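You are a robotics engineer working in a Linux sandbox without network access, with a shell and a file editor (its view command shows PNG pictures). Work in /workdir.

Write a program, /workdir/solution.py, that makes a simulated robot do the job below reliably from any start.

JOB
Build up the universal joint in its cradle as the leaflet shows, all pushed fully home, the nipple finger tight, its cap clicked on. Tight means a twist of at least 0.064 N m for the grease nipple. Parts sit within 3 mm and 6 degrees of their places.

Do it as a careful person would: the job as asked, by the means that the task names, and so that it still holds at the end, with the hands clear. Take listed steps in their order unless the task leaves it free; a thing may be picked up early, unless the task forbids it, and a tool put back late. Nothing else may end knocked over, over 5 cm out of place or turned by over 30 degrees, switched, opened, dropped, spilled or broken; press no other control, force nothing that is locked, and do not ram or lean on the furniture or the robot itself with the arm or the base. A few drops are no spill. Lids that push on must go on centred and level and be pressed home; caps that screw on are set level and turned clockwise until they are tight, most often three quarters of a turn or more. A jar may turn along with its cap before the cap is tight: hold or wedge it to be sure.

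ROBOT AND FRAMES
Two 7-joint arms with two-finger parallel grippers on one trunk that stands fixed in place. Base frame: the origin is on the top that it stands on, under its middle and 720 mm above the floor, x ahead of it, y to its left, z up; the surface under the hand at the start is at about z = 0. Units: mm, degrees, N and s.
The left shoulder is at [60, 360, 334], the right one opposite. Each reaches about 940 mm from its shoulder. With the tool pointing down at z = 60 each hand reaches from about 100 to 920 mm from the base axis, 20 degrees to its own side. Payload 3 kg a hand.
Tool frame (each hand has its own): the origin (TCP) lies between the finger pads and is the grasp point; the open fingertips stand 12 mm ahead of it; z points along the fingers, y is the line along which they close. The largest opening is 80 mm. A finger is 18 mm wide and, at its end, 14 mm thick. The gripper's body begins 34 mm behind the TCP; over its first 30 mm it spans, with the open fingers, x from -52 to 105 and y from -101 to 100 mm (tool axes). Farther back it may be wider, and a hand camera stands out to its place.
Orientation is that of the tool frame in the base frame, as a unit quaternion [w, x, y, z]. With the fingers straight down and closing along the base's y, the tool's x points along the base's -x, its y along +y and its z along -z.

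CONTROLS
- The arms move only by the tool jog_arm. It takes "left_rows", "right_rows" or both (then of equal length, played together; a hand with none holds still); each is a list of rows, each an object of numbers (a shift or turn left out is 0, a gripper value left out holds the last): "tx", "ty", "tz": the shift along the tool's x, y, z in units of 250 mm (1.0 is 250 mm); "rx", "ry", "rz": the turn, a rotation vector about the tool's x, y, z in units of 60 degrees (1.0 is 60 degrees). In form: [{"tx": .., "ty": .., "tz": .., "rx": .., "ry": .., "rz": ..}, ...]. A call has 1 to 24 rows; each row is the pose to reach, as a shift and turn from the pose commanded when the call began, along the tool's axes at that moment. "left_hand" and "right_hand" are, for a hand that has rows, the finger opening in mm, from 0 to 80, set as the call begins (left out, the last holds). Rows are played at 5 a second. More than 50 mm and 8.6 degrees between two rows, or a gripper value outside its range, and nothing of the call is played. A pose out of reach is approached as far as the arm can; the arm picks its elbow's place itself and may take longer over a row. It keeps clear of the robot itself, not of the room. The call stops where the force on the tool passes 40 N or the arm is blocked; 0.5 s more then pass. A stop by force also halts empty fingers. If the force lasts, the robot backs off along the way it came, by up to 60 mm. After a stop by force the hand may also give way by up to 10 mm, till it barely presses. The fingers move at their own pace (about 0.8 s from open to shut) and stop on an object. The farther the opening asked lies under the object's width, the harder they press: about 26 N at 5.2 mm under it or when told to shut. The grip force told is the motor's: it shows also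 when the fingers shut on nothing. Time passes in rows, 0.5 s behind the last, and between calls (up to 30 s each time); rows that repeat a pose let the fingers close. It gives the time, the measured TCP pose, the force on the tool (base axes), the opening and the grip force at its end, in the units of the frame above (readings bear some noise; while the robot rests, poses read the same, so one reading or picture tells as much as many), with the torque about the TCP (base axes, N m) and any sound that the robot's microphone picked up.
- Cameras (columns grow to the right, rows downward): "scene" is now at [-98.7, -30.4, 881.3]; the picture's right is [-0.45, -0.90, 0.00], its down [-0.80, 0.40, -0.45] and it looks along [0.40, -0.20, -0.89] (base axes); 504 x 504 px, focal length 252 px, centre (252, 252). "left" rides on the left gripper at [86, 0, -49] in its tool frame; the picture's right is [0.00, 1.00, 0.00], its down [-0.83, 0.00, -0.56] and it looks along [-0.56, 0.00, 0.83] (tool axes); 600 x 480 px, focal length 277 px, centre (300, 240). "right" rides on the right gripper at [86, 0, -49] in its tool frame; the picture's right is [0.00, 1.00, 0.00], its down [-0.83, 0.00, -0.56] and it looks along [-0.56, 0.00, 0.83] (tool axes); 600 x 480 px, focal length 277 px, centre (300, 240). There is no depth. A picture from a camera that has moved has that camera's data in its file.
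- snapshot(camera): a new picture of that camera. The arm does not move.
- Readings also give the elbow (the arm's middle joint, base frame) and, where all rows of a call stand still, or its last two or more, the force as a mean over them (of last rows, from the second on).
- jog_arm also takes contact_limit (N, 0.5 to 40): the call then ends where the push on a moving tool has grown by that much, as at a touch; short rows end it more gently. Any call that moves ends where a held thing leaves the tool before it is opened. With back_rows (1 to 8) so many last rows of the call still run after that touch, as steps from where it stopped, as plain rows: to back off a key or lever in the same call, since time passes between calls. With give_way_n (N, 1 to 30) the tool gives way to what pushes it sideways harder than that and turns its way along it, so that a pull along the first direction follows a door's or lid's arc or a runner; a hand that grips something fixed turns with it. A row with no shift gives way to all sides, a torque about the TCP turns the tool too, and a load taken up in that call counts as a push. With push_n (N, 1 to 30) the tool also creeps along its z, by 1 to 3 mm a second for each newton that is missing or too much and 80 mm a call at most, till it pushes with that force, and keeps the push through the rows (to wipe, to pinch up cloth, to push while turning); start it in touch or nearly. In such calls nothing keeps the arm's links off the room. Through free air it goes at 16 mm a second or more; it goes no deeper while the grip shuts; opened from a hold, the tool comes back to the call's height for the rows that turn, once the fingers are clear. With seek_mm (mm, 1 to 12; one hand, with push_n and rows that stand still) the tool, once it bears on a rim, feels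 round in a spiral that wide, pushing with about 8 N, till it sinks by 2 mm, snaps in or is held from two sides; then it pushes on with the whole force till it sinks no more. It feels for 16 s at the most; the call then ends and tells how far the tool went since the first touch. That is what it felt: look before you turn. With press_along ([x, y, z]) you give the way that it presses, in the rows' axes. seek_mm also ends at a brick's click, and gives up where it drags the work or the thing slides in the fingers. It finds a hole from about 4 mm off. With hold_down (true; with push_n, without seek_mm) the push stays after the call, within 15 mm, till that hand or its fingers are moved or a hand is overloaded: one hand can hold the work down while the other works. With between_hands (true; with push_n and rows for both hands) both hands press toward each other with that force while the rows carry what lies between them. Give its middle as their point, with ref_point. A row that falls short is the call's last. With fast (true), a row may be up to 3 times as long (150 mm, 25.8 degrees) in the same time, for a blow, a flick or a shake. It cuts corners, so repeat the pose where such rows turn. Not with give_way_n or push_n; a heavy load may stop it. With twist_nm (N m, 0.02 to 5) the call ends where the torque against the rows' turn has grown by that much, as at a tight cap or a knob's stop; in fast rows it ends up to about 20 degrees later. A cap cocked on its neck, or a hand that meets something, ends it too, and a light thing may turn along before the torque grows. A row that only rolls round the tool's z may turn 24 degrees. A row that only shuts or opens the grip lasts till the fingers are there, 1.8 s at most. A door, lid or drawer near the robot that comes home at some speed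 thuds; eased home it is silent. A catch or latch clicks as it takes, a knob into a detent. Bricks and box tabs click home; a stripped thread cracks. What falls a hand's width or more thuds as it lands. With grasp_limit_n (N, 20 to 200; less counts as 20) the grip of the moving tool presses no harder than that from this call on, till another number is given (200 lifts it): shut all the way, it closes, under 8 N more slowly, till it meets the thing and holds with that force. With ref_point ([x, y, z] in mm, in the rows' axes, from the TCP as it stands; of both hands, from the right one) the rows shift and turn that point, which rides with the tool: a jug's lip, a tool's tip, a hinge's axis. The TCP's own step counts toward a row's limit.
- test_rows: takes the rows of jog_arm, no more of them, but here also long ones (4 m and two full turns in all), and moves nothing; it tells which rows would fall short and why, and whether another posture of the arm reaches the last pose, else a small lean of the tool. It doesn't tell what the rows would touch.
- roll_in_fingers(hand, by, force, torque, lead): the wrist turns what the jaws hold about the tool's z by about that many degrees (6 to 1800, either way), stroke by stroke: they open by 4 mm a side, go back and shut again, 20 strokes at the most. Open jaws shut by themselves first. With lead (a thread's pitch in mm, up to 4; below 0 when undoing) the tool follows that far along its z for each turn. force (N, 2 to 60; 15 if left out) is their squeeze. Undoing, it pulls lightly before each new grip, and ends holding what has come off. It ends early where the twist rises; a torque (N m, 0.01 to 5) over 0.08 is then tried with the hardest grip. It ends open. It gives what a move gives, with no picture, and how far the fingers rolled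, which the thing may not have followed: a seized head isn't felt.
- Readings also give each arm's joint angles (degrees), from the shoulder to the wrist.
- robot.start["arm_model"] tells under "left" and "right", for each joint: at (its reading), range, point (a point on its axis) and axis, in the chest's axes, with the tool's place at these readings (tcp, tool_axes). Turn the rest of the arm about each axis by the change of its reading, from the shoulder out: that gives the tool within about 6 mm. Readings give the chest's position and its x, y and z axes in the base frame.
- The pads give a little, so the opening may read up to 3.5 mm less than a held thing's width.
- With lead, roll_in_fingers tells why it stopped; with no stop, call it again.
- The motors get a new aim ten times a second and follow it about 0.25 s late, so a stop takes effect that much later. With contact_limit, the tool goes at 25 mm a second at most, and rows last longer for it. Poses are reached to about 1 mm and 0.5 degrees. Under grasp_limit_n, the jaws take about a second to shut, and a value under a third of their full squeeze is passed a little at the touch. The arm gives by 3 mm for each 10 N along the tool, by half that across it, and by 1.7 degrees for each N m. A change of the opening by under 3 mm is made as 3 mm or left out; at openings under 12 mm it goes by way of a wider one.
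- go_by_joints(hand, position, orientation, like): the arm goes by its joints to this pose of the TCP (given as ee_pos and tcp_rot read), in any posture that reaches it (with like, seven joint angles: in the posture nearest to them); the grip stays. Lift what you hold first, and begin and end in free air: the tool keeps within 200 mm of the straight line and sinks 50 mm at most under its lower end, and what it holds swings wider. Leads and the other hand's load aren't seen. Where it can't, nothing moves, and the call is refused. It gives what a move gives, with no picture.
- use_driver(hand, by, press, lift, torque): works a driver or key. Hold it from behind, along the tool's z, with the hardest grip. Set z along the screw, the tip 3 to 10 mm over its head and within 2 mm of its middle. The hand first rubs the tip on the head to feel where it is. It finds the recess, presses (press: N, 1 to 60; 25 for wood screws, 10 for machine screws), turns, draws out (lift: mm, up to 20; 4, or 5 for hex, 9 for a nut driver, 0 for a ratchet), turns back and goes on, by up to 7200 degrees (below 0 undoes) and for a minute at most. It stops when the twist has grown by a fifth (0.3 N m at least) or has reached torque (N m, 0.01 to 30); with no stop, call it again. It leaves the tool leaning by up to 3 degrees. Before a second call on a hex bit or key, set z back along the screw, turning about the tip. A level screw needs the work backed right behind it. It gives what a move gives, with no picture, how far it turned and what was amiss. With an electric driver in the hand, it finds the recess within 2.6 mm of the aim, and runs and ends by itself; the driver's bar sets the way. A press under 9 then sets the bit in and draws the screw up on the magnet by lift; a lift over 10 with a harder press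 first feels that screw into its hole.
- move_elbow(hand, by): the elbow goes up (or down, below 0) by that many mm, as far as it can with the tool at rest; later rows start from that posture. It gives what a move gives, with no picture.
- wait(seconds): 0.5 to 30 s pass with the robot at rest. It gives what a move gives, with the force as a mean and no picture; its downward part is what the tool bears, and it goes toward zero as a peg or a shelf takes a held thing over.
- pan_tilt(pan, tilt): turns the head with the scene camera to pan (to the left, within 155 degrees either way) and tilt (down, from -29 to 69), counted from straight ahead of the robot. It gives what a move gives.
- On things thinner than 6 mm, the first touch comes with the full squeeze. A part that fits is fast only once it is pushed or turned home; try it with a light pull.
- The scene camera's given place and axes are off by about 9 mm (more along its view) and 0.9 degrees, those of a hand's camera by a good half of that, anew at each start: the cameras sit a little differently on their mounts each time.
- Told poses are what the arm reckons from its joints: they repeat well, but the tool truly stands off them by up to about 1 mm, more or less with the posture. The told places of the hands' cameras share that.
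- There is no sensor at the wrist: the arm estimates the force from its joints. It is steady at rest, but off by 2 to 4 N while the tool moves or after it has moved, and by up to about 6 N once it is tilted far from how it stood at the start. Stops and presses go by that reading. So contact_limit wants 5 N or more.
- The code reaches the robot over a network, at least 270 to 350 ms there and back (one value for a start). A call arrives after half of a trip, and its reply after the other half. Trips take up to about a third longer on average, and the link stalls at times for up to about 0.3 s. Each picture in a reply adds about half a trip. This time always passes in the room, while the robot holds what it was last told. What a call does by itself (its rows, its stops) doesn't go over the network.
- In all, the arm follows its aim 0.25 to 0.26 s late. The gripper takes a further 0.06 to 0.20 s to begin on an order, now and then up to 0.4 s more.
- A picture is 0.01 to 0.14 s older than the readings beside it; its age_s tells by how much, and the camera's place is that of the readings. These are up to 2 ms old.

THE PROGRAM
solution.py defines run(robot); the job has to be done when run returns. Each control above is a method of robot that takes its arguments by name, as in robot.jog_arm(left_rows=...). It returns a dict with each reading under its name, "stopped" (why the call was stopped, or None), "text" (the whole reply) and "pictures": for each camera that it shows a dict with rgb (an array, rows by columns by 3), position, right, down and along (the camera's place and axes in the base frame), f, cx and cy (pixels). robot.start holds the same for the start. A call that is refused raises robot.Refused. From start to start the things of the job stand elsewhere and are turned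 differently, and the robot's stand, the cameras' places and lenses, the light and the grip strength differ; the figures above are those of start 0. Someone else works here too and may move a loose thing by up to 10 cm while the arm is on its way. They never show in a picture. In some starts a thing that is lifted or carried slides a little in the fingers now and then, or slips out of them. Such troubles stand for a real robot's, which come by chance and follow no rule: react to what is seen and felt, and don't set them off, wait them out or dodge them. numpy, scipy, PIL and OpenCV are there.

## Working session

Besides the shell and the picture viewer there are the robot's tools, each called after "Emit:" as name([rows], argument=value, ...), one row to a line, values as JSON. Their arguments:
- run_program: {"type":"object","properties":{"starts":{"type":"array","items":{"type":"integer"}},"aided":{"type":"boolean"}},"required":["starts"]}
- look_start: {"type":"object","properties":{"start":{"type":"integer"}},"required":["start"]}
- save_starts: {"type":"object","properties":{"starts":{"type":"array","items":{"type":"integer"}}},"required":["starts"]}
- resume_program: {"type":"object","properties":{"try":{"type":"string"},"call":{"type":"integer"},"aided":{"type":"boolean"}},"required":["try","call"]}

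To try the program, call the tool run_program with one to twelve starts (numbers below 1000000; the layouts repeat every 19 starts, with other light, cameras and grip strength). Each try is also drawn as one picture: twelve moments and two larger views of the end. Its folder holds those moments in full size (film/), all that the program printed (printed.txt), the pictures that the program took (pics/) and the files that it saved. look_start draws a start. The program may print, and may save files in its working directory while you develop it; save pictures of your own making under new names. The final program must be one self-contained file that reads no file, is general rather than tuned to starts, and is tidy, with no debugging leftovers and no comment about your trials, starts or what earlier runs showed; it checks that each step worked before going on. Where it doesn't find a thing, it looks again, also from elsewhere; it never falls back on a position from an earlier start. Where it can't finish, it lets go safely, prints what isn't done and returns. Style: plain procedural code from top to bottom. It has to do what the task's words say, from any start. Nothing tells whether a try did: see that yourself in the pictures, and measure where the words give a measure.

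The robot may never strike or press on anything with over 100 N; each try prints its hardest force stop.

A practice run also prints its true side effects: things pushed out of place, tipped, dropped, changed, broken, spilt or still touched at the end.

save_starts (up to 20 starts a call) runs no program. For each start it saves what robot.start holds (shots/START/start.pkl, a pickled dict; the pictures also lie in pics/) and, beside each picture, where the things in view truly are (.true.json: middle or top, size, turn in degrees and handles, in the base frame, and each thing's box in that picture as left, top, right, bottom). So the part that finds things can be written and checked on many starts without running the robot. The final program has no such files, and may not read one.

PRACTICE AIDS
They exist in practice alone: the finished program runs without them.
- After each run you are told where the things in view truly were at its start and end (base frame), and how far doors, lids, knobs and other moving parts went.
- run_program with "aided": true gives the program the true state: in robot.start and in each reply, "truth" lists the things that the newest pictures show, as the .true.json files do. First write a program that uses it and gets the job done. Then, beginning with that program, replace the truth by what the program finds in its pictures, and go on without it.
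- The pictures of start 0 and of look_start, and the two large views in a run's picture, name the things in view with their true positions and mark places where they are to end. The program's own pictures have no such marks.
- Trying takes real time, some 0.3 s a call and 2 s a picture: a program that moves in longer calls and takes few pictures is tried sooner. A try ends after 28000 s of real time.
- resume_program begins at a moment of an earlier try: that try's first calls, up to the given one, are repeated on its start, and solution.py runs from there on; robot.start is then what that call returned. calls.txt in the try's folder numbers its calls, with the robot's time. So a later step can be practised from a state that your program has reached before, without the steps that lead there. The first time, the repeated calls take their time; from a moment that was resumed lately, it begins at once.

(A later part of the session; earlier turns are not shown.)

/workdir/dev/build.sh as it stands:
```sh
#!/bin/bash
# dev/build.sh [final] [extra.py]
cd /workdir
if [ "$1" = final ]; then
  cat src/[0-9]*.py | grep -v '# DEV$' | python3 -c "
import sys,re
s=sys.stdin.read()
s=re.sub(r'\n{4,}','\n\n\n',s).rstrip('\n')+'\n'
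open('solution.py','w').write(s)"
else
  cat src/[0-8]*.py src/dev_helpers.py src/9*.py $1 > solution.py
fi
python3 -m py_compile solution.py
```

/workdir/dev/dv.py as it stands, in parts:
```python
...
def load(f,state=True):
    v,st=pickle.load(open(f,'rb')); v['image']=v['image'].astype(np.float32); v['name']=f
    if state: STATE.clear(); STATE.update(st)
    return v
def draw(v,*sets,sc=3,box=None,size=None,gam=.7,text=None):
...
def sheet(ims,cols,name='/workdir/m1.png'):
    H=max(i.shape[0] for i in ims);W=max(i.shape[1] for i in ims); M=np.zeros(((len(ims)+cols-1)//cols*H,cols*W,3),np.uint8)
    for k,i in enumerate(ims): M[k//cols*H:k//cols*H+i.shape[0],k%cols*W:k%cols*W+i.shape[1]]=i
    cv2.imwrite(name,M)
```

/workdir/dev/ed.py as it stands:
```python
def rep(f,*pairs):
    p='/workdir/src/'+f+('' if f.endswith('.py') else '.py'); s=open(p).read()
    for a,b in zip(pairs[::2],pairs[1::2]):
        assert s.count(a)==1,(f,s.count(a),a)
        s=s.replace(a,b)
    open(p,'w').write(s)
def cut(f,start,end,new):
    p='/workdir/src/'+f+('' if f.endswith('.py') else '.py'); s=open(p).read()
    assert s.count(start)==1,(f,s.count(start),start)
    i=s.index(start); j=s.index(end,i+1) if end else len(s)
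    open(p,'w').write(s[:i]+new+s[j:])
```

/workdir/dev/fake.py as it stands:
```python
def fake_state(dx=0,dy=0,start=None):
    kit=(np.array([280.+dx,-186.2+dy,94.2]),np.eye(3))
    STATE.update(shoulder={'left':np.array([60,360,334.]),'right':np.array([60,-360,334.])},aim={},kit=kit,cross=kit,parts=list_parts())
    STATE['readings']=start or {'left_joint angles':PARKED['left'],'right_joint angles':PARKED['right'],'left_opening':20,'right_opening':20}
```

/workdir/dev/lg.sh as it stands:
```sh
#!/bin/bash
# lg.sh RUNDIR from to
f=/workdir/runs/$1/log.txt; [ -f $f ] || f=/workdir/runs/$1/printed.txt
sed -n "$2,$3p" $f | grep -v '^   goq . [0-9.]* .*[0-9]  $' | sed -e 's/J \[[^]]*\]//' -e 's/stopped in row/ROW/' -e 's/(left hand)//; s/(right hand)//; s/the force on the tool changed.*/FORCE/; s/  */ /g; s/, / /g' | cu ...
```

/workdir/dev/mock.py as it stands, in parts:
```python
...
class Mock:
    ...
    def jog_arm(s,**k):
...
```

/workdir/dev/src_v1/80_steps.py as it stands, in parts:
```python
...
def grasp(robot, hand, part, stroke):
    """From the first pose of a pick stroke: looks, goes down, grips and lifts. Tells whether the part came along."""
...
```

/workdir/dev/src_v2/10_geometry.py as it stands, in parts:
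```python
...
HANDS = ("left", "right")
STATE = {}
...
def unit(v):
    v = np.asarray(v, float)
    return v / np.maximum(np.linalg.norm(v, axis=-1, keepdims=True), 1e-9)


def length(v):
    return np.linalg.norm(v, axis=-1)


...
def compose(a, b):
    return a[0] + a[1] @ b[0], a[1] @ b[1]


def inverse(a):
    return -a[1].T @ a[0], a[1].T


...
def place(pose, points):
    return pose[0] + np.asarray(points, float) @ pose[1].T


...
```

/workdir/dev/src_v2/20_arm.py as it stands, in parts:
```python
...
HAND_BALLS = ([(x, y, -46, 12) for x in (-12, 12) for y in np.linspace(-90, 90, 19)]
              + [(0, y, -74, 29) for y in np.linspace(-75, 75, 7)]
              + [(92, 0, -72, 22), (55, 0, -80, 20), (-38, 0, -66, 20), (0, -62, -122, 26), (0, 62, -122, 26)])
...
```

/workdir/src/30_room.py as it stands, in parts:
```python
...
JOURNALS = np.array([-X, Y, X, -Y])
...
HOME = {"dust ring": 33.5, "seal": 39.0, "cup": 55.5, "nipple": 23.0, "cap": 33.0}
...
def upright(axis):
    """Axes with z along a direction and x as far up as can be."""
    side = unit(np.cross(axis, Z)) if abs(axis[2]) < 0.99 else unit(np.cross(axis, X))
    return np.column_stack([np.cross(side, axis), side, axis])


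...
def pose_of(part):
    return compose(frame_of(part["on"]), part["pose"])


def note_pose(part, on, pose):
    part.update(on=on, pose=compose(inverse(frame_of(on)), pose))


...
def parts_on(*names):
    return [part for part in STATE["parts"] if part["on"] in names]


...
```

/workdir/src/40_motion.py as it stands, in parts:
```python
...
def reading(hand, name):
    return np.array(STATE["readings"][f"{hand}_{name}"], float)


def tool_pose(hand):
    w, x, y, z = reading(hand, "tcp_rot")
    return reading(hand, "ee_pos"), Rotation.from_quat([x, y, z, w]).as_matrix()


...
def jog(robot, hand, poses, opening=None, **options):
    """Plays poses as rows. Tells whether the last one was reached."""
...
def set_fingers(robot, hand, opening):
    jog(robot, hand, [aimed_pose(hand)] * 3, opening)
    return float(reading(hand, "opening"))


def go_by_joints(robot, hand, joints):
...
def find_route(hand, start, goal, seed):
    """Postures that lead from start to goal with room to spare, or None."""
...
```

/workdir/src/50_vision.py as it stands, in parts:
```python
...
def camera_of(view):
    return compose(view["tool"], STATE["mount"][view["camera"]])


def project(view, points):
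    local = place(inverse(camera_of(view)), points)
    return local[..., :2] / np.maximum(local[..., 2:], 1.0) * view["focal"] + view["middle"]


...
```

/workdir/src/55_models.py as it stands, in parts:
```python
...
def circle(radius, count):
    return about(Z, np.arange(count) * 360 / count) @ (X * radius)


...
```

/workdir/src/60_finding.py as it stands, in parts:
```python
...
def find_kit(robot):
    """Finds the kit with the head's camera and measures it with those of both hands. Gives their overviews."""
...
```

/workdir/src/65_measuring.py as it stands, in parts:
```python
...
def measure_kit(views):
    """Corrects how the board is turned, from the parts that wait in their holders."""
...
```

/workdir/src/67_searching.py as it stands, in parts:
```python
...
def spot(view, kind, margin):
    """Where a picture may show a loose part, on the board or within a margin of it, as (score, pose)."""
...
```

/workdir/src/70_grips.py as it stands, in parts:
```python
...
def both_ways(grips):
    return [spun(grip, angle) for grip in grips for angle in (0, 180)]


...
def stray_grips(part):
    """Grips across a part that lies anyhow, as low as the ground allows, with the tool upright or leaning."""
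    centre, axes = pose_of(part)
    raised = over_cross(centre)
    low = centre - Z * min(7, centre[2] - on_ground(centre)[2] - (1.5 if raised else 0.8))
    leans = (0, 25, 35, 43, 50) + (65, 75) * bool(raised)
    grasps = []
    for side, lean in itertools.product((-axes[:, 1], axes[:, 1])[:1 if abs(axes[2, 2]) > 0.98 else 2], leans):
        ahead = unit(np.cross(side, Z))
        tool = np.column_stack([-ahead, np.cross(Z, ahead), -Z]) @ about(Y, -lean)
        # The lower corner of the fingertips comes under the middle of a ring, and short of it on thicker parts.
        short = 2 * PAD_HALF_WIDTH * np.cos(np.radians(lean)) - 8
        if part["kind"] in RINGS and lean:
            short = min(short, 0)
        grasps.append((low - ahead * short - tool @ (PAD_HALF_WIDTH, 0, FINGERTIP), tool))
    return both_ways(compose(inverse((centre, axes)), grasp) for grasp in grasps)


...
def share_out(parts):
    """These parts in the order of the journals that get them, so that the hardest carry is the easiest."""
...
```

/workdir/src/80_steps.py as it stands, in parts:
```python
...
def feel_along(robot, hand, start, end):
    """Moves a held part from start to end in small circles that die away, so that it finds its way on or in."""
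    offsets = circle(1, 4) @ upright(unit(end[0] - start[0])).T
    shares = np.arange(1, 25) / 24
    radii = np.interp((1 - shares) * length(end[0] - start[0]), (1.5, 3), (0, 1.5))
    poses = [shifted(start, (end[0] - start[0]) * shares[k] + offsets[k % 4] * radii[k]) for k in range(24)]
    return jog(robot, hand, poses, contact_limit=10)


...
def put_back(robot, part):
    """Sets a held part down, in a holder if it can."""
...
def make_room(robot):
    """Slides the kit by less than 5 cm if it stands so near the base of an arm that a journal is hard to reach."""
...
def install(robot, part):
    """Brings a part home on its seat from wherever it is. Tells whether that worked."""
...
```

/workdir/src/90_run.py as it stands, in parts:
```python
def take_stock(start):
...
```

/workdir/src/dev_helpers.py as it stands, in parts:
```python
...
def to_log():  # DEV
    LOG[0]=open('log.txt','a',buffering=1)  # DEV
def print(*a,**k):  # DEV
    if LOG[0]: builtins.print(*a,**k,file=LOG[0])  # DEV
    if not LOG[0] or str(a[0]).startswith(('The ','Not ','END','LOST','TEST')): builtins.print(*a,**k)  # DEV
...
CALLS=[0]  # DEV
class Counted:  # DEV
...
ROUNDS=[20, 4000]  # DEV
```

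```bash
cd /workdir; cat > /tmp/t.py <<'EOF'
exec(open('/workdir/dev/dv.py').read())
ims=[]
for n in (1,2):
    v=load(f'/workdir/runs/032_start19/v{n:03d}.pkl'); T=tool_pose('left')
    P=[]
    for x,y,z,r in HAND_BALLS[-5:]+[(12,0,-46,12),(-12,0,-46,12),(0,0,-74,29)]:
        c=place(T,(x,y,z)); P.append(c+circle(r,30)@upright(unit(c-camera_of(v)[0])).T)
    Q=place(T,[(105,0,-34),(105,0,-64),(-52,0,-34),(-52,0,-64),(86,0,-49.3),(0,0,0)])
    u=project(v,place(T,(25,0,-60)))
    ims.append(draw(v,np.vstack(P),Q,box=[u[0]-120,u[1]-100,u[0]+120,u[1]+100],size=700))
sheet(ims,2)
EOF
python3 /tmp/t.py; cp m1.png m2.png; python3 dev/show.py 032:19 3 450 4 10 11 zoom
```

```text
(no output)
```

View /workdir/m2.png

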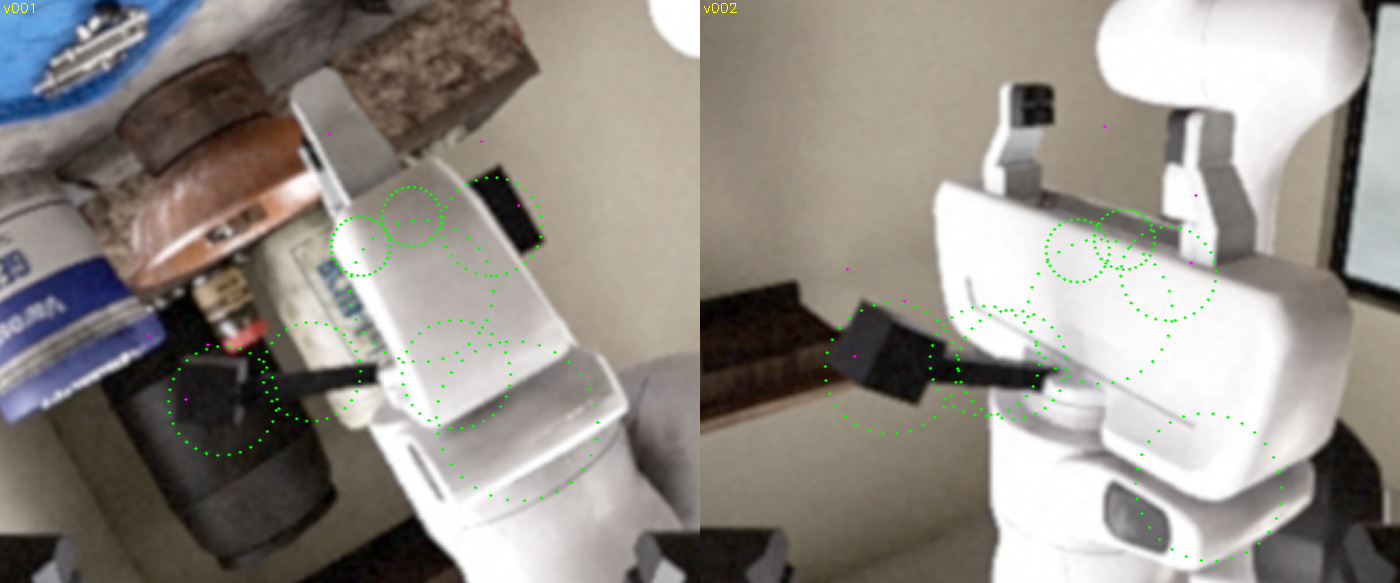

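View /workdir/m1.png

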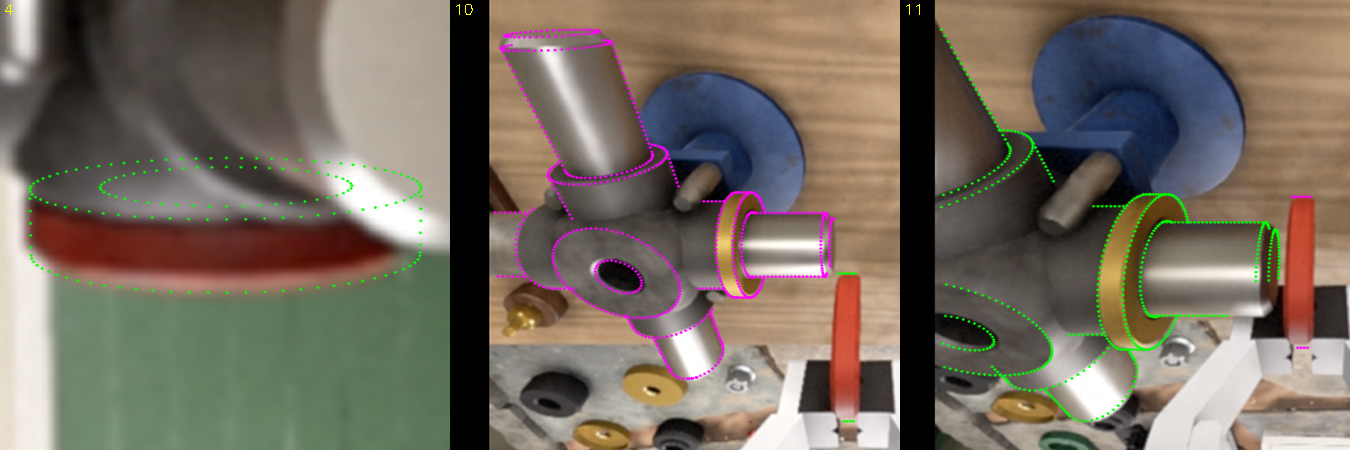

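```bash
cd /workdir; for d in runs/025_*; do f=$d/log.txt; [ -f $f ] || f=$d/printed.txt; echo -n "$d: "; grep -a "taken to" $f | awk '{printf "%s ", $3}'; echo; done; grep -n "def slide_on" -A16 dev/src_v2/80_steps.py; dev/lg.sh 026_start19 68 100 170
```

```text
runs/025_start19: 54.7 53.99 54.52 54.7 57.92 56.74 57.66 57.71 55.51 78.35 54.92 57.5 54.48 27.82 34.44 
runs/025_start21: 54.48 54.04 54.28 54.54 57.96 57.03 57.22 57.48 53.67 55.06 55.03 54.63 27.91 33.05 
runs/025_start22: 54.45 53.97 54.39 64.93 58.05 57.58 57.56 58.01 58.07 53.22 55.4 54.66 53.1 28.48 34.4 
runs/025_start23: 54.43 54.3 54.33 54.54 57.7 57.59 57.24 57.46 53.88 54.78 55.15 55.4 54.86 28.85 31.94 
runs/025_start26: 54.2 54.15 54.03 54.77 57.42 57.51 57.55 57.3 54.29 55.18 53.17 53.78 28.18 
runs/025_start28: 54.52 54.25 54.42 54.15 57.17 57.48 57.53 57.1 55.04 55.12 55.65 55.24 28.95 33.28 
runs/025_start29: 54.22 53.69 63.67 62.68 57.6 57.18 57.98 
runs/025_start30: 53.85 54.15 53.97 54.68 57.97 56.88 57.09 57.11 55.21 52.96 55.42 52.94 55.04 28.15 32.05 
runs/025_start32: 53.92 54.69 53.91 54.15 56.9 57.95 57.21 57.34 54.81 55.09 55.91 54.64 28.89 34.34 
runs/025_start33: 54.2 54.73 54.96 57.28 57.73 57.92 57.83 56.13 55.5 53.84 55.82 28.04 33.71 
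runs/025_start34: 53.29 54.47 54.75 53.97 57.18 60.8 54.2 75.07 55.65 54.64 54.32 28.41 41.73 32.53 
runs/025_start35: 53.93 54.58 57.76 57.18 57.06 57.67 54.67 54.99 56.23 55.95 28.37 33.84 
55:def slide_on(robot, part):
56-    """Moves a held part in along its seat. A ring goes in small circles, so that its bore finds the journal."""
57-    hand, kind = part["on"], part["kind"]
58-    start, near, end = (seating_pose(part, distance) for distance in (CLEAR[kind], CLEAR[kind] - 4, TAKEN_TO[kind]))
59-    if kind in RINGS:
60-        distances = np.linspace(CLEAR[kind] - 4, TAKEN_TO[kind], 25)[1:]
61-        radii = np.interp(distances, (JOURNAL_END - 6.7, JOURNAL_END - 5), (0, 1.5))
62-        offsets = circle(1, 4) @ seat(part["seat"], 0)[1].T
63-        poses = [shifted(seating_pose(part, distances[k]), offsets[k % 4] * radii[k]) for k in range(24)]
64-        if move(robot, hand, (start, 2), (near, 2), contact_limit=8):
65-            jog(robot, hand, poses, contact_limit=12)
66-    else:
67-        step = max(0.9, (CLEAR[kind] - TAKEN_TO[kind]) / 20)
68-        move(robot, hand, (start, 2), (end, step), contact_limit=16 if kind == "cap" else 8)
69-
70-
71-def put_on(robot, part):
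STEP dust ring [0. 1. 0.] [0. 1. 0.] left 124.5 calls 62
 begin left merit 0.51 at [ 281.9 -102.3 97. ] z [-0.34 -0.73 -0.59] x [-0.36 0.68 -0.63]
 held v15 dust ring [-0.42 0.1 1.59] [ 0. 0. -0.] 0.71
 cross v15 [ 280.91 -185.53 94.05] [-0.02 -0.06 -0.15] 0.8
 jog l 139.3 [282.2 -100.9 96.3] e [-0.2 -0.2 -0.1 0.1] F [1.6 -0.8 -2.5] op 33.7 37.1 
 cross v16 [ 280.83 -185.77 93.92] [-0.03 -0.01 -0.18] 0.7
 held v16 dust ring [-0.74 0.02 0.6 ] [0. 0.1 0. ] 0.75
 jog l 141.8 [282.1 -104.5 95.9] e [-0.2 -0.5 -0.2 0.1] F [1.8 -0.1 -2.5] op 33.7 36.9 
 jog l 147.4 [282.0 -114.6 95.9] e [-0.2 -0.1 -0.2 0.1] F [1.0 0.6 -2.2] op 33.7 37.3 
 jog l 149.1 [281.4 -116.9 96.1] e [-0.8 0.1 -0.0 0.1] F [2.3 0.6 -1.4] op 33.7 36.3 
 taken to 54.06 
 jog l 152.1 [302.4 -73.4 131.2] e [-0.5 -0.3 -0.2 0.2] F [1.3 -1.0 -1.7] op 45.5 0.1 
 cross v17 [ 281. -186.22 94.37] [-0.02 -0.04 0.35] 0.82
 seated v17 dust ring [0. 1. 0.] 57.74 tilt 0.2 support 0.95 contrast 0.87
STEP dust ring [0. 1. 0.] [0. 1. 0.] cross 152.1 calls 76
 begin left merit 0.98 at [ 280.5 -111.4 97.9] z [ 0. -0. -1.] x [-0.01 1. -0. ]
 cross v18 [ 280.48 -185.81 93.96] [-0. -0.01 0.4 ] 0.8
 jog l 165.9 [279.3 -111.5 97.9] e [-0.6 -0.5 0.4 0.1] F [-0.3 0.3 0.2] op 25.7 0.1 
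 jog l 170.9 [280.0 -141.9 97.0] e [-0.2 1.6 -0.5 0.2] F [0.6 4.8 0.8] op 25.7 0.1 
 pushed to 32.82 [0.6 4.8 0.8]
 jog l 173.1 [280.0 -137.9 157.3] e [-0.1 -0.0 -0.2 0.1] F [-0.3 -0.7 -0.9] op 25.7 0.0 
 cross v19 [ 280.63 -185.65 94.71] [-0.02 0.01 0.18] 0.81
 seated v19 dust ring [0. 1. 0.] 34.01 tilt 1.0 support 0.88 contrast 0.75
TEST dust ring cross 135
```

```bash
cd /workdir; python3 - <<'EOF'
exec(open('/workdir/dev/ed.py').read())
rep('40_motion' if 0 else '80_steps','''    return jog(robot, hand, poses, contact_limit=10)''','''    return jog(robot, hand, poses, contact_limit=12)''')
rep('70_grips','''    return both_ways(compose(inverse((centre, axes)), grasp) for grasp in grasps)
''','''    camera_up = [grasp for grasp in both_ways(grasps) if grasp[1][2, 0] > -0.6]
    return [compose(inverse((centre, axes)), grasp) for grasp in camera_up]
''')
EOF
cat > dev/x_rand.py <<'EOF'

def maybe_drop(robot, hand, where):
    held = parts_on(hand)
    if held and held[0].get("drop") == where:
        part = held[0]; part["drop"] = None; at = pose_of(part)[0]
        robot.jog_arm(**{hand + "_rows": [{}] * 6, hand + "_hand": 60.0})
        set_fingers(robot, hand, 0)
        known = [pose_of(p)[0] for p in parts_on("kit", "cross")]
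        found = [(np.subtract(t['centre'], STATE["kit"][0]).round().tolist(), t.get('yaw'), t.get('tilt')) for t in robot.snapshot(camera='scene').get('truth') or []
                 if part["kind"].split()[-1] in t['name'] and all(length(np.array(t['centre']) - k) > 8 for k in known)]
        print('TEST drop', part["kind"], where, (at - STATE["kit"][0]).round(), '->', found)
        return True

plain_travel, plain_slide_on = travel, slide_on
def travel(robot, hand, joints):
    if maybe_drop(robot, hand, "lift"): return False
    if any(p.get("drop") == "mid" for p in parts_on(hand)):
        route = [reading(hand, "joint angles")] + (find_route(hand, reading(hand, "joint angles"), joints, 0) or [joints])
        k = RNG[0].integers(len(route) - 1)
        for q in route[1:k + 1] + [route[k] + (route[k + 1] - route[k]) * RNG[0].uniform(0.3, 0.9)]: go_by_joints(robot, hand, q)
        if maybe_drop(robot, hand, "mid"): return False
    ok = plain_travel(robot, hand, joints)
    return not maybe_drop(robot, hand, "pre") and ok

def slide_on(robot, part):
    if not maybe_drop(robot, part["on"], "seat"): plain_slide_on(robot, part)

RNG = [None]
def random_drops(robot, kinds, count=2):
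    RNG[0] = np.random.default_rng(int(np.asarray(robot.start["pictures"]["scene"]["rgb"]).sum()))
    take_stock(robot.start)
    overviews = find_kit(robot); measure_kit(overviews)
    score, (centre, _) = max((found for view in overviews for found in spot(view, "cap", 70)), key=lambda found: found[0])
    note_pose(STATE["parts"][-1], "kit", (centre, np.eye(3)))
    make_room(robot)
    chosen = sorted(RNG[0].permutation(4)[:count])
    for kind in kinds:
        parts = [part for part in STATE["parts"] if part["kind"] == kind]
        pairs = list(zip(share_out(parts), JOURNALS)) if len(parts) > 1 else [(parts[0], Z)]
        for part, axis in [pairs[k] for k in chosen] if len(parts) > 1 else pairs:
            part["goal"] = axis; part["drop"] = RNG[0].choice(["lift", "mid", "mid", "pre", "seat"]); t = STATE["readings"]["t"]
            ok = install(robot, part)
            print('TEST', kind, axis, ok and part["on"], round(STATE["readings"]["t"] - t), 'calls', CALLS[0])
            for p in parts_on(*HANDS): put_back(robot, p)
            if kind == "nipple" and not (ok and part["on"]): return
EOF
cat dev/x_rand.py > dev/x.py; cat >> dev/x.py <<'EOF'

def run(robot):
    robot = Counted(robot); to_log(); ROUNDS[0] = 14
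    random_drops(robot, list(HOME), 1)
    print('END', STATE["readings"]["t"])
EOF
dev/build.sh dev/x.py && echo ok
```

```text
ok
```

Emit:
run_program(starts=[19,20,22,30], aided=true)

```text
start 19: the program ran to its end; ended at 636 s after 260 calls; force stops 0; side effects: none; picture: runs/033_start19/film.png
truly, at the start (base frame, mm): dust ring middle [205.0, -37.0, 33.0], turned -90.0 degrees; rubber seal middle [205.0, 43.0, 33.0], turned -90.0 degrees; needle cup middle [215.0, -335.0, 34.0], turned -90.0 degrees; rubber seal middle [263.0, 43.0, 33.0], turned -90.0 degrees; needle cup middle [215.0, -415.0, 34.0], turned -90.0 degrees; dust ring middle [321.0, -37.0, 33.0], turned -90.0 degrees; rubber seal middle [321.0, 43.0, 33.0], turned -90.0 degrees; needle cup middle [300.0, -335.0, 34.0], turned -90.0 degrees; dust ring middle [379.0, -37.0, 33.0], turned -90.0 degrees; needle cup middle [300.0, -415.0, 34.0], turned -90.0 degrees; grease nipple middle [385.0, -336.0, 33.0], turned -90.0 degrees; dust cap middle [422.0, -434.0, 22.0], turned 57.0 degrees; leaflet middle [773.0, 29.0, 133.0], turned -94.0 degrees; lorry joint cross middle [280.0, -186.0, 94.0], turned -90.0 degrees; pebble middle [605.0, 34.0, 4.0], turned -71.0 degrees; pebble middle [600.0, -27.0, 5.0], turned 53.0 degrees
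truly, at the end (base frame, mm): dust ring middle [281.0, -156.0, 94.0], turned -1.0 degrees; rubber seal middle [279.0, -117.0, 33.0], turned 9.0 degrees; needle cup middle [281.0, -135.0, 94.0], turned 180.0 degrees; dust ring middle [263.0, -41.0, 33.0], turned -90.0 degrees; rubber seal middle [264.0, 39.0, 33.0], turned -90.0 degrees; needle cup middle [215.0, -419.0, 34.0], turned -90.0 degrees; dust ring middle [321.0, -41.0, 33.0], turned -90.0 degrees; rubber seal middle [321.0, 39.0, 33.0], turned -90.0 degrees; needle cup middle [300.0, -339.0, 34.0], turned -90.0 degrees; rubber seal middle [379.0, 39.0, 33.0], turned -90.0 degrees; needle cup middle [300.0, -419.0, 34.0], turned -90.0 degrees; grease nipple middle [280.0, -190.0, 117.0], turned 118.0 degrees; dust cap middle [362.0, -128.0, 22.0], turned 82.0 degrees; lorry joint cross middle [280.0, -190.0, 94.0], turned -90.0 degrees; joint board middle [300.0, -190.0, 50.0], turned -90.0 degrees; flange nut middle [492.0, -225.0, 7.0], turned 0.0 degrees
The dust ring has slipped out of the fingers.
TEST drop dust ring mid [-51. 121.  23.] -> [([-70.0, 109.0, -77.0], -79.0, 180)]
TEST dust ring [0. 1. 0.] cross 131 calls 83
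The seal has slipped out of the fingers.
TEST drop seal seat [ 0. 71. -1.] -> [([-1.0, 70.0, -62.0], 9.0, 90)]
TEST seal [0. 1. 0.] False 60 calls 117
The cup has slipped out of the fingers.
TEST drop cup lift [ -54. -141.   13.] -> []
TEST cup [0. 1. 0.] cross 133 calls 168
The nipple has slipped out of the fingers.
TEST drop nipple mid [ 42. -67.  61.] -> [([42.0, -67.0, -67.0], -71.0, 0)]
TEST nipple [0. 0. 1.] cross 203 calls 225
The cap has slipped out of the fingers.
TEST drop cap mid [16. 16. 71.] -> [([80.0, 62.0, -73.0], 82.0, 0)]
TEST cap [0. 0. 1.] cross 71 calls 260
END 634.9

start 20: the program ran to its end; ended at 1149 s after 400 calls; force stops 0; side effects: none; picture: runs/033_start20/film.png
truly, at the start (base frame, mm): dust ring middle [255.0, -87.0, 33.0], turned -90.0 degrees; rubber seal middle [255.0, -7.0, 33.0], turned -90.0 degrees; needle cup middle [265.0, -385.0, 34.0], turned -90.0 degrees; dust ring middle [313.0, -87.0, 33.0], turned -90.0 degrees; rubber seal middle [313.0, -7.0, 33.0], turned -90.0 degrees; needle cup middle [265.0, -465.0, 34.0], turned -90.0 degrees; dust ring middle [371.0, -87.0, 33.0], turned -90.0 degrees; rubber seal middle [371.0, -7.0, 33.0], turned -90.0 degrees; needle cup middle [350.0, -385.0, 34.0], turned -90.0 degrees; dust ring middle [429.0, -87.0, 33.0], turned -90.0 degrees; rubber seal middle [429.0, -7.0, 33.0], turned -90.0 degrees; needle cup middle [350.0, -465.0, 34.0], turned -90.0 degrees; grease nipple middle [435.0, -386.0, 33.0], turned -90.0 degrees; dust cap middle [462.0, -355.0, 22.0], turned -31.0 degrees; lorry joint cross middle [330.0, -236.0, 94.0], turned -90.0 degrees; leaflet middle [815.0, 11.0, 133.0], turned -90.0 degrees
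truly, at the end (base frame, mm): 
The dust ring has slipped out of the fingers.
TEST drop dust ring mid [44. 71. 50.] -> [([43.0, 69.0, -61.0], -121.0, 90)]
TEST dust ring [-0. -1. -0.] False 50 calls 51
The seal has slipped out of the fingers.
TEST drop seal mid [41. 30. 48.] -> [([53.0, 5.0, -73.0], 69.0, 12)]
TEST seal [-0. -1. -0.] False 129 calls 101
The cup has slipped out of the fingers.
TEST drop cup seat [ -0. -82.   1.] -> [([-359.0, 174.0, -75.0], -48.0, 90)]
LOST cup [-0. -1. -0.] 827.6
TEST cup [-0. -1. -0.] None 607 calls 283
The nipple has slipped out of the fingers.
TEST drop nipple pre [17. 10. 70.] -> [([138.0, 137.0, -71.0], -12.0, 90)]
TEST nipple [0. 0. 1.] cross 236 calls 366
TEST cap [0. 0. 1.] False 81 calls 400
END 1145.2

start 22: the program ran to its end; ended at 901 s after 357 calls; force stops 0; side effects: none; picture: runs/033_start22/film.png
truly, at the start (base frame, mm): 
truly, at the end (base frame, mm): dust ring middle [255.0, -37.0, 33.0], turned -90.0 degrees; rubber seal middle [369.0, -186.0, 94.0], turned -90.0 degrees; needle cup middle [265.0, -335.0, 34.0], turned -90.0 degrees; dust ring middle [313.0, -37.0, 33.0], turned -90.0 degrees; rubber seal middle [313.0, 43.0, 33.0], turned -90.0 degrees; needle cup middle [265.0, -415.0, 34.0], turned -90.0 degrees; dust ring middle [363.0, -186.0, 94.0], turned -90.0 degrees; rubber seal middle [371.0, 43.0, 33.0], turned -90.0 degrees; needle cup middle [465.0, -392.0, 29.0], turned -128.0 degrees; dust ring middle [429.0, -37.0, 33.0], turned -90.0 degrees; rubber seal middle [429.0, 43.0, 33.0], turned -90.0 degrees; needle cup middle [350.0, -415.0, 34.0], turned -90.0 degrees; grease nipple middle [330.0, -186.0, 117.0], turned -30.0 degrees; dust cap middle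 [343.0, -335.0, 22.0], turned 91.0 degrees; lorry joint cross middle [330.0, -186.0, 94.0], turned -90.0 degrees; joint board middle [350.0, -186.0, 50.0], turned -90.0 degrees
The dust ring has slipped out of the fingers.
TEST drop dust ring mid [66. 44. 31.] -> [([66.0, 43.0, -61.0], -90.0, 90)]
TEST dust ring [1. 0. 0.] cross 112 calls 76
The seal has slipped out of the fingers.
TEST drop seal mid [-36. 179.  35.] -> [([-34.0, 179.0, -61.0], -94.0, 90)]
TEST seal [1. 0. 0.] cross 123 calls 135
The cup has slipped out of the fingers.
TEST drop cup lift [  47. -156.    7.] -> []
TEST cup [1. 0. 0.] False 234 calls 209
The cup has slipped out of the fingers.
The nipple has slipped out of the fingers.
TEST drop nipple pre [10. 17. 70.] -> []
TEST nipple [0. 0. 1.] cross 341 calls 330
The cap has slipped out of the fingers.
TEST drop cap mid [  2. -14.  82.] -> [([12.0, -150.0, -73.0], 91.0, 90)]
TEST cap [0. 0. 1.] cross 52 calls 357
END 900.2

start 30: the program ran to its end; ended at 1256 s after 604 calls; force stops 0; side effects: none; picture: runs/033_start30/film.png
truly, at the start (base frame, mm): needle cup middle [215.0, -385.0, 34.0], turned -90.0 degrees; rubber seal middle [263.0, -7.0, 33.0], turned -90.0 degrees; needle cup middle [215.0, -465.0, 34.0], turned -90.0 degrees; dust ring middle [321.0, -87.0, 33.0], turned -90.0 degrees; needle cup middle [300.0, -385.0, 34.0], turned -90.0 degrees; dust ring middle [379.0, -87.0, 33.0], turned -90.0 degrees; rubber seal middle [379.0, -7.0, 33.0], turned -90.0 degrees; needle cup middle [300.0, -465.0, 34.0], turned -90.0 degrees; grease nipple middle [385.0, -386.0, 33.0], turned -90.0 degrees; dust cap middle [266.0, -324.0, 22.0], turned -54.0 degrees; pebble middle [600.0, -77.0, 5.0], turned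 53.0 degrees; pebble middle [605.0, -16.0, 4.0], turned -71.0 degrees; lorry joint cross middle [280.0, -236.0, 94.0], turned -90.0 degrees; pebble middle [561.0, -247.0, 4.0], turned -13.0 degrees; leaflet middle [771.0, 6.0, 133.0], turned -97.0 degrees; flange nut middle [492.0, -275.0, 7.0], turned 0.0 degrees
truly, at the end (base frame, mm): dust ring middle [205.0, -87.0, 33.0], turned -90.0 degrees; rubber seal middle [205.0, -7.0, 33.0], turned -90.0 degrees; needle cup middle [215.0, -384.0, 34.0], turned -90.0 degrees; dust ring middle [263.0, -87.0, 33.0], turned -90.0 degrees; rubber seal middle [279.0, -306.0, 33.0], turned -180.0 degrees; needle cup middle [215.0, -464.0, 34.0], turned -90.0 degrees; dust ring middle [454.0, -251.0, 3.0], turned 1.0 degrees; rubber seal middle [321.0, -7.0, 33.0], turned -90.0 degrees; needle cup middle [300.0, -384.0, 34.0], turned -90.0 degrees; dust ring middle [379.0, -87.0, 33.0], turned -90.0 degrees; rubber seal middle [379.0, -7.0, 33.0], turned -90.0 degrees; needle cup middle [306.0, -463.0, 38.0], turned -83.0 degrees; grease nipple middle [306.0, -280.0, 28.0], turned -68.0 degrees; dust cap middle [266.0, -324.0, 22.0], turned -54.0 degrees; flange nut middle [493.0, -275.0, 7.0], turned 0.0 degrees; lorry joint cross middle [280.0, -235.0, 94.0], turned -90.0 degrees
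truly, parts that move: ball stud turns from 0 (shut) to 22 (open) degrees: -0 at the start, -0 to -0 on the way, -0 at the end
The dust ring has slipped out of the fingers.
TEST drop dust ring mid [ 12. -39.  48.] -> [([174.0, -15.0, -92.0], 1.0, 180)]
TEST dust ring [-0. -1. -0.] False 277 calls 135
The seal has slipped out of the fingers.
TEST drop seal seat [  0. -71.  -1.] -> [([-1.0, -70.0, -62.0], -180.0, 90)]
TEST seal [-0. -1. -0.] False 448 calls 402
The cup has slipped out of the fingers.
TEST drop cup lift [  47. -241.    6.] -> []
TEST cup [-0. -1. -0.] False 404 calls 563
The nipple has slipped out of the fingers.
TEST drop nipple mid [ 27. -44.  72.] -> []
TEST nipple [0. 0. 1.] False 62 calls 604
END 1246.7
```

```bash
cd /workdir; cat > dev/sl.sh <<'EOF'
#!/bin/bash
# sl.sh RUNDIR 'start pattern' 'end pattern' [width] : short log without jogs
awk -v a="$2" -v b="$3" '$0~a{p=1} p{print} p&&$0~b&&$0!~a{exit}' /workdir/runs/$1/log.txt | grep -av '^   goq . [0-9.]* .*[0-9]  $' | grep -av '^   jog . [0-9.]* .*\]   $' | sed -e 's/J \[[^]]*\]//' -e 's/stopped in row/ROW/' -e 's/(left hand)//; s/(right hand)//; s/the force on.*/FORCE/; s/  */ /g; s/, / /g' | uniq | cut -c1-${4:-150}
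EOF
chmod +x dev/sl.sh; dev/sl.sh 033_start19 'TEST drop seal' 'TEST seal' | head -30; echo ------; dev/sl.sh 033_start20 'TEST drop dust' 'TEST dust' | head -24; echo -----;  dev/sl.sh 033_start20 'TEST drop seal' 'TEST seal' | head -60
```

```text
TEST drop seal seat [ 0. 71. -1.] -> [([-1.0 70.0 -62.0] 9.0 90)]
 taken to 71.03 
STEP seal [0. 1. 0.] [0. 1. 0.] None 205.1 calls 103
 begin left merit 0.94 at [ 346.2 -157.5 297.7] z [-0.48 -0.28 -0.83] x [-0.72 -0.41 0.56]
 kit [ 281.48 -190.57 94.71] [-0.02 0.02 -0.17] [0.81]
 begin left merit 0.93 at [ 344.9 -197.9 187.7] z [-0.56 0. -0.83] x [-0.83 0. 0.56]
 cross v24 [ 280.96 -190.39 94.98] [-0.01 -0.01 -0.08] 0.78
 seated v24 seal [0. 1. 0.] 39.15 tilt 0.0 support 0.08 contrast -0.01
 begin left merit 0.94 at [401.7 -92.2 129.2] z [-0.56 0. -0.83] x [-0.83 0. 0.56]
 loose seal [ 279.8 -116.2 32.6] [-0.18 0.98 -0.01]
 support 0.81 contrast 0.97
 support 0.69 contrast 0.93
 examined [ 282. -119. 26.] [25 26] True [('rubber seal' [279.0 -117.0 33.0] 9.0 90)]
STEP seal [0. 1. 0.] [0. 1. 0.] kit 228.8 calls 117
 plan [0. 1. 0.] 0 -2
STEP seal [0. 1. 0.] [0. 1. 0.] kit 228.8 calls 117
 plan [0. 1. 0.] 0 -2
STEP seal [0. 1. 0.] [0. 1. 0.] kit 228.8 calls 117
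 plan [0. 1. 0.] 0 -2
STEP seal [0. 1. 0.] [0. 1. 0.] kit 228.8 calls 117
 plan [0. 1. 0.] 0 -2
STEP seal [0. 1. 0.] [0. 1. 0.] kit 228.8 calls 117
 plan [0. 1. 0.] 0 -2
STEP seal [0. 1. 0.] [0. 1. 0.] kit 228.8 calls 117
 plan [0. 1. 0.] 0 -2
STEP seal [0. 1. 0.] [0. 1. 0.] kit 228.8 calls 117
 plan [0. 1. 0.] 0 -2
STEP seal [0. 1. 0.] [0. 1. 0.] kit 228.8 calls 117
 plan [0. 1. 0.] 0 -2
STEP seal [0. 1. 0.] [0. 1. 0.] kit 228.8 calls 117
------
TEST drop dust ring mid [44. 71. 50.] -> [([43.0 69.0 -61.0] -121.0 90)]
STEP dust ring [-0. -1. -0.] [-0. -1. -0.] None 68.7 calls 36
 begin left merit 0.93 at [ 260.8 -232.8 306.1] z [ 0.56 -0. -0.83] x [ 0.83 -0. 0.56]
 kit [ 331.51 -235.65 94.47] [-0.04 0.05 -0.16] [0.79]
 begin left merit 0.92 at [ 280.4 -202.7 196.2] z [ 0.48 -0.28 -0.83] x [ 0.72 -0.41 0.56]
 cross v11 [ 330.5 -236.11 95.42] [ 0. -0.01 -0.25] 0.73
 seated v11 dust ring [-0. -1. -0.] 63.78 tilt 0.1 support 0.27 contrast -0.02
 begin left merit 0.91 at [ 378.2 -162.3 137.2] z [ 0.56 -0. -0.83] x [ 0.83 -0. 0.56]
 loose dust ring [ 373.7 -166. 32.1] [ 0.85 -0.52 -0. ]
 support 0.75 contrast 0.79
 support 0.80 contrast 0.76
 examined [ 374. -166. 25.] [12 13] True [('dust ring' [373.0 -166.0 33.0] -121.0 90)]
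STEP dust ring [-0. -1. -0.] [-0. -1. -0.] kit 92.2 calls 51
 plan [-0. -1. -0.] 0 -2
STEP dust ring [-0. -1. -0.] [-0. -1. -0.] kit 92.2 calls 51
 plan [-0. -1. -0.] 0 -2
STEP dust ring [-0. -1. -0.] [-0. -1. -0.] kit 92.2 calls 51
 plan [-0. -1. -0.] 0 -2
STEP dust ring [-0. -1. -0.] [-0. -1. -0.] kit 92.2 calls 51
 plan [-0. -1. -0.] 0 -2
STEP dust ring [-0. -1. -0.] [-0. -1. -0.] kit 92.2 calls 51
 plan [-0. -1. -0.] 0 -2
STEP dust ring [-0. -1. -0.] [-0. -1. -0.] kit 92.2 calls 51
 plan [-0. -1. -0.] 0 -2
-----
TEST drop seal mid [41. 30. 48.] -> [([53.0 5.0 -73.0] 69.0 12)]
STEP seal [-0. -1. -0.] [-0. -1. -0.] None 127.6 calls 61
 begin left merit 0.98 at [ 298.6 -174.5 307.1] z [ 0.28 -0.48 -0.83] x [ 0.41 -0.72 0.56]
 kit [ 331.23 -236.52 94.43] [-0.04 0.05 -0.16] [0.83]
 begin left merit 0.97 at [ 303.5 -182.3 197.1] z [ 0.28 -0.48 -0.83] x [ 0.41 -0.72 0.56]
 cross v16 [ 330.43 -236.29 95.31] [-0. -0. -0.16] 0.76
 seated v16 seal [-0. -1. -0.] 63.33 tilt 0.2 support 0.18 contrast -0.01
 begin left merit 0.90 at [ 380.6 -198.2 137.1] z [ 0.48 -0.28 -0.83] x [ 0.72 -0.41 0.56]
 loose seal [ 384.7 -222.9 37.6] [-0.23 0.86 0.46]
 support 0.43 contrast 0.55
 support 0.40 contrast 0.66
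 examined [ 372. -207. 25.] [17 18] False [('rubber seal' [384.0 -231.0 21.0] 69.0 12)]
 begin left merit 0.98 at [ 340.3 -145.8 217.1] z [ 0.28 -0.48 -0.83] x [ 0.41 -0.72 0.56]
 spotted v19 [(0.97 [385.0 -233.0 27.0]) (0.65 [395.0 -235.0 33.0]) (0.41 [371.0 -225.0 33.0]) (0.39 [366.0 -375.0 33.0])]
 begin left merit 0.97 at [ 319.2 -175.7 217.1] z [ 0.28 -0.48 -0.83] x [ 0.41 -0.72 0.56]
 spotted v20 [(0.79 [383.0 -231.0 27.0]) (0.56 [373.0 -225.0 33.0]) (0.36 [393.0 -231.0 33.0]) (0.28 [430.0 -375.0 33.0])]
 begin left merit 0.90 at [319.7 -5.7 217. ] z [ 0.28 -0.48 -0.83] x [ 0.41 -0.72 0.56]
 spotted v21 [(1.47 [385.0 -235.0 18.0]) (1.33 [383.0 -225.0 32.0]) (0.69 [266.0 -354.0 32.0]) (0.59 [272.0 -356.0 32.0])]
 begin left merit 0.95 at [ 318.7 -345.7 217.2] z [ 0.28 -0.48 -0.83] x [ 0.41 -0.72 0.56]
 spotted v22 [(1.15 [383.0 -239.0 32.0]) (0.55 [399.0 -235.0 33.0]) (0.16 [278.0 -458.0 32.0]) (0.15 [373.0 -103.0 32.0])]
 begin left merit 0.92 at [ 369.9 -255.1 130.1] z [ 0.48 -0.28 -0.83] x [ 0.72 -0.41 0.56]
 loose seal [ 385. -230.5 23.6] [ 0.11 -0.12 0.99]
 support 0.73 contrast 0.74
 support 0.60 contrast 0.88
 examined [ 385. -235. 18.] [23 24] True [('rubber seal' [384.0 -231.0 21.0] 69.0 12)]
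STEP seal [-0. -1. -0.] [-0. -1. -0.] kit 221.0 calls 101
 plan [-0. -1. -0.] 0 -2
STEP seal [-0. -1. -0.] [-0. -1. -0.] kit 221.0 calls 101
 plan [-0. -1. -0.] 0 -2
STEP seal [-0. -1. -0.] [-0. -1. -0.] kit 221.0 calls 101
 plan [-0. -1. -0.] 0 -2
STEP seal [-0. -1. -0.] [-0. -1. -0.] kit 221.0 calls 101
 plan [-0. -1. -0.] 0 -2
STEP seal [-0. -1. -0.] [-0. -1. -0.] kit 221.0 calls 101
 plan [-0. -1. -0.] 0 -2
STEP seal [-0. -1. -0.] [-0. -1. -0.] kit 221.0 calls 101
 plan [-0. -1. -0.] 0 -2
STEP seal [-0. -1. -0.] [-0. -1. -0.] kit 221.0 calls 101
 plan [-0. -1. -0.] 0 -2
STEP seal [-0. -1. -0.] [-0. -1. -0.] kit 221.0 calls 101
 plan [-0. -1. -0.] 0 -2
STEP seal [-0. -1. -0.] [-0. -1. -0.] kit 221.0 calls 101
 plan [-0. -1. -0.] 0 -2
STEP seal [-0. -1. -0.] [-0. -1. -0.] kit 221.0 calls 101
 plan [-0. -1. -0.] 0 -2
STEP seal [-0. -1. -0.] [-0. -1. -0.] kit 221.0 calls 101
 plan [-0. -1. -0.] 0 -2
TEST seal [-0. -1. -0.] False 129 calls 101
```

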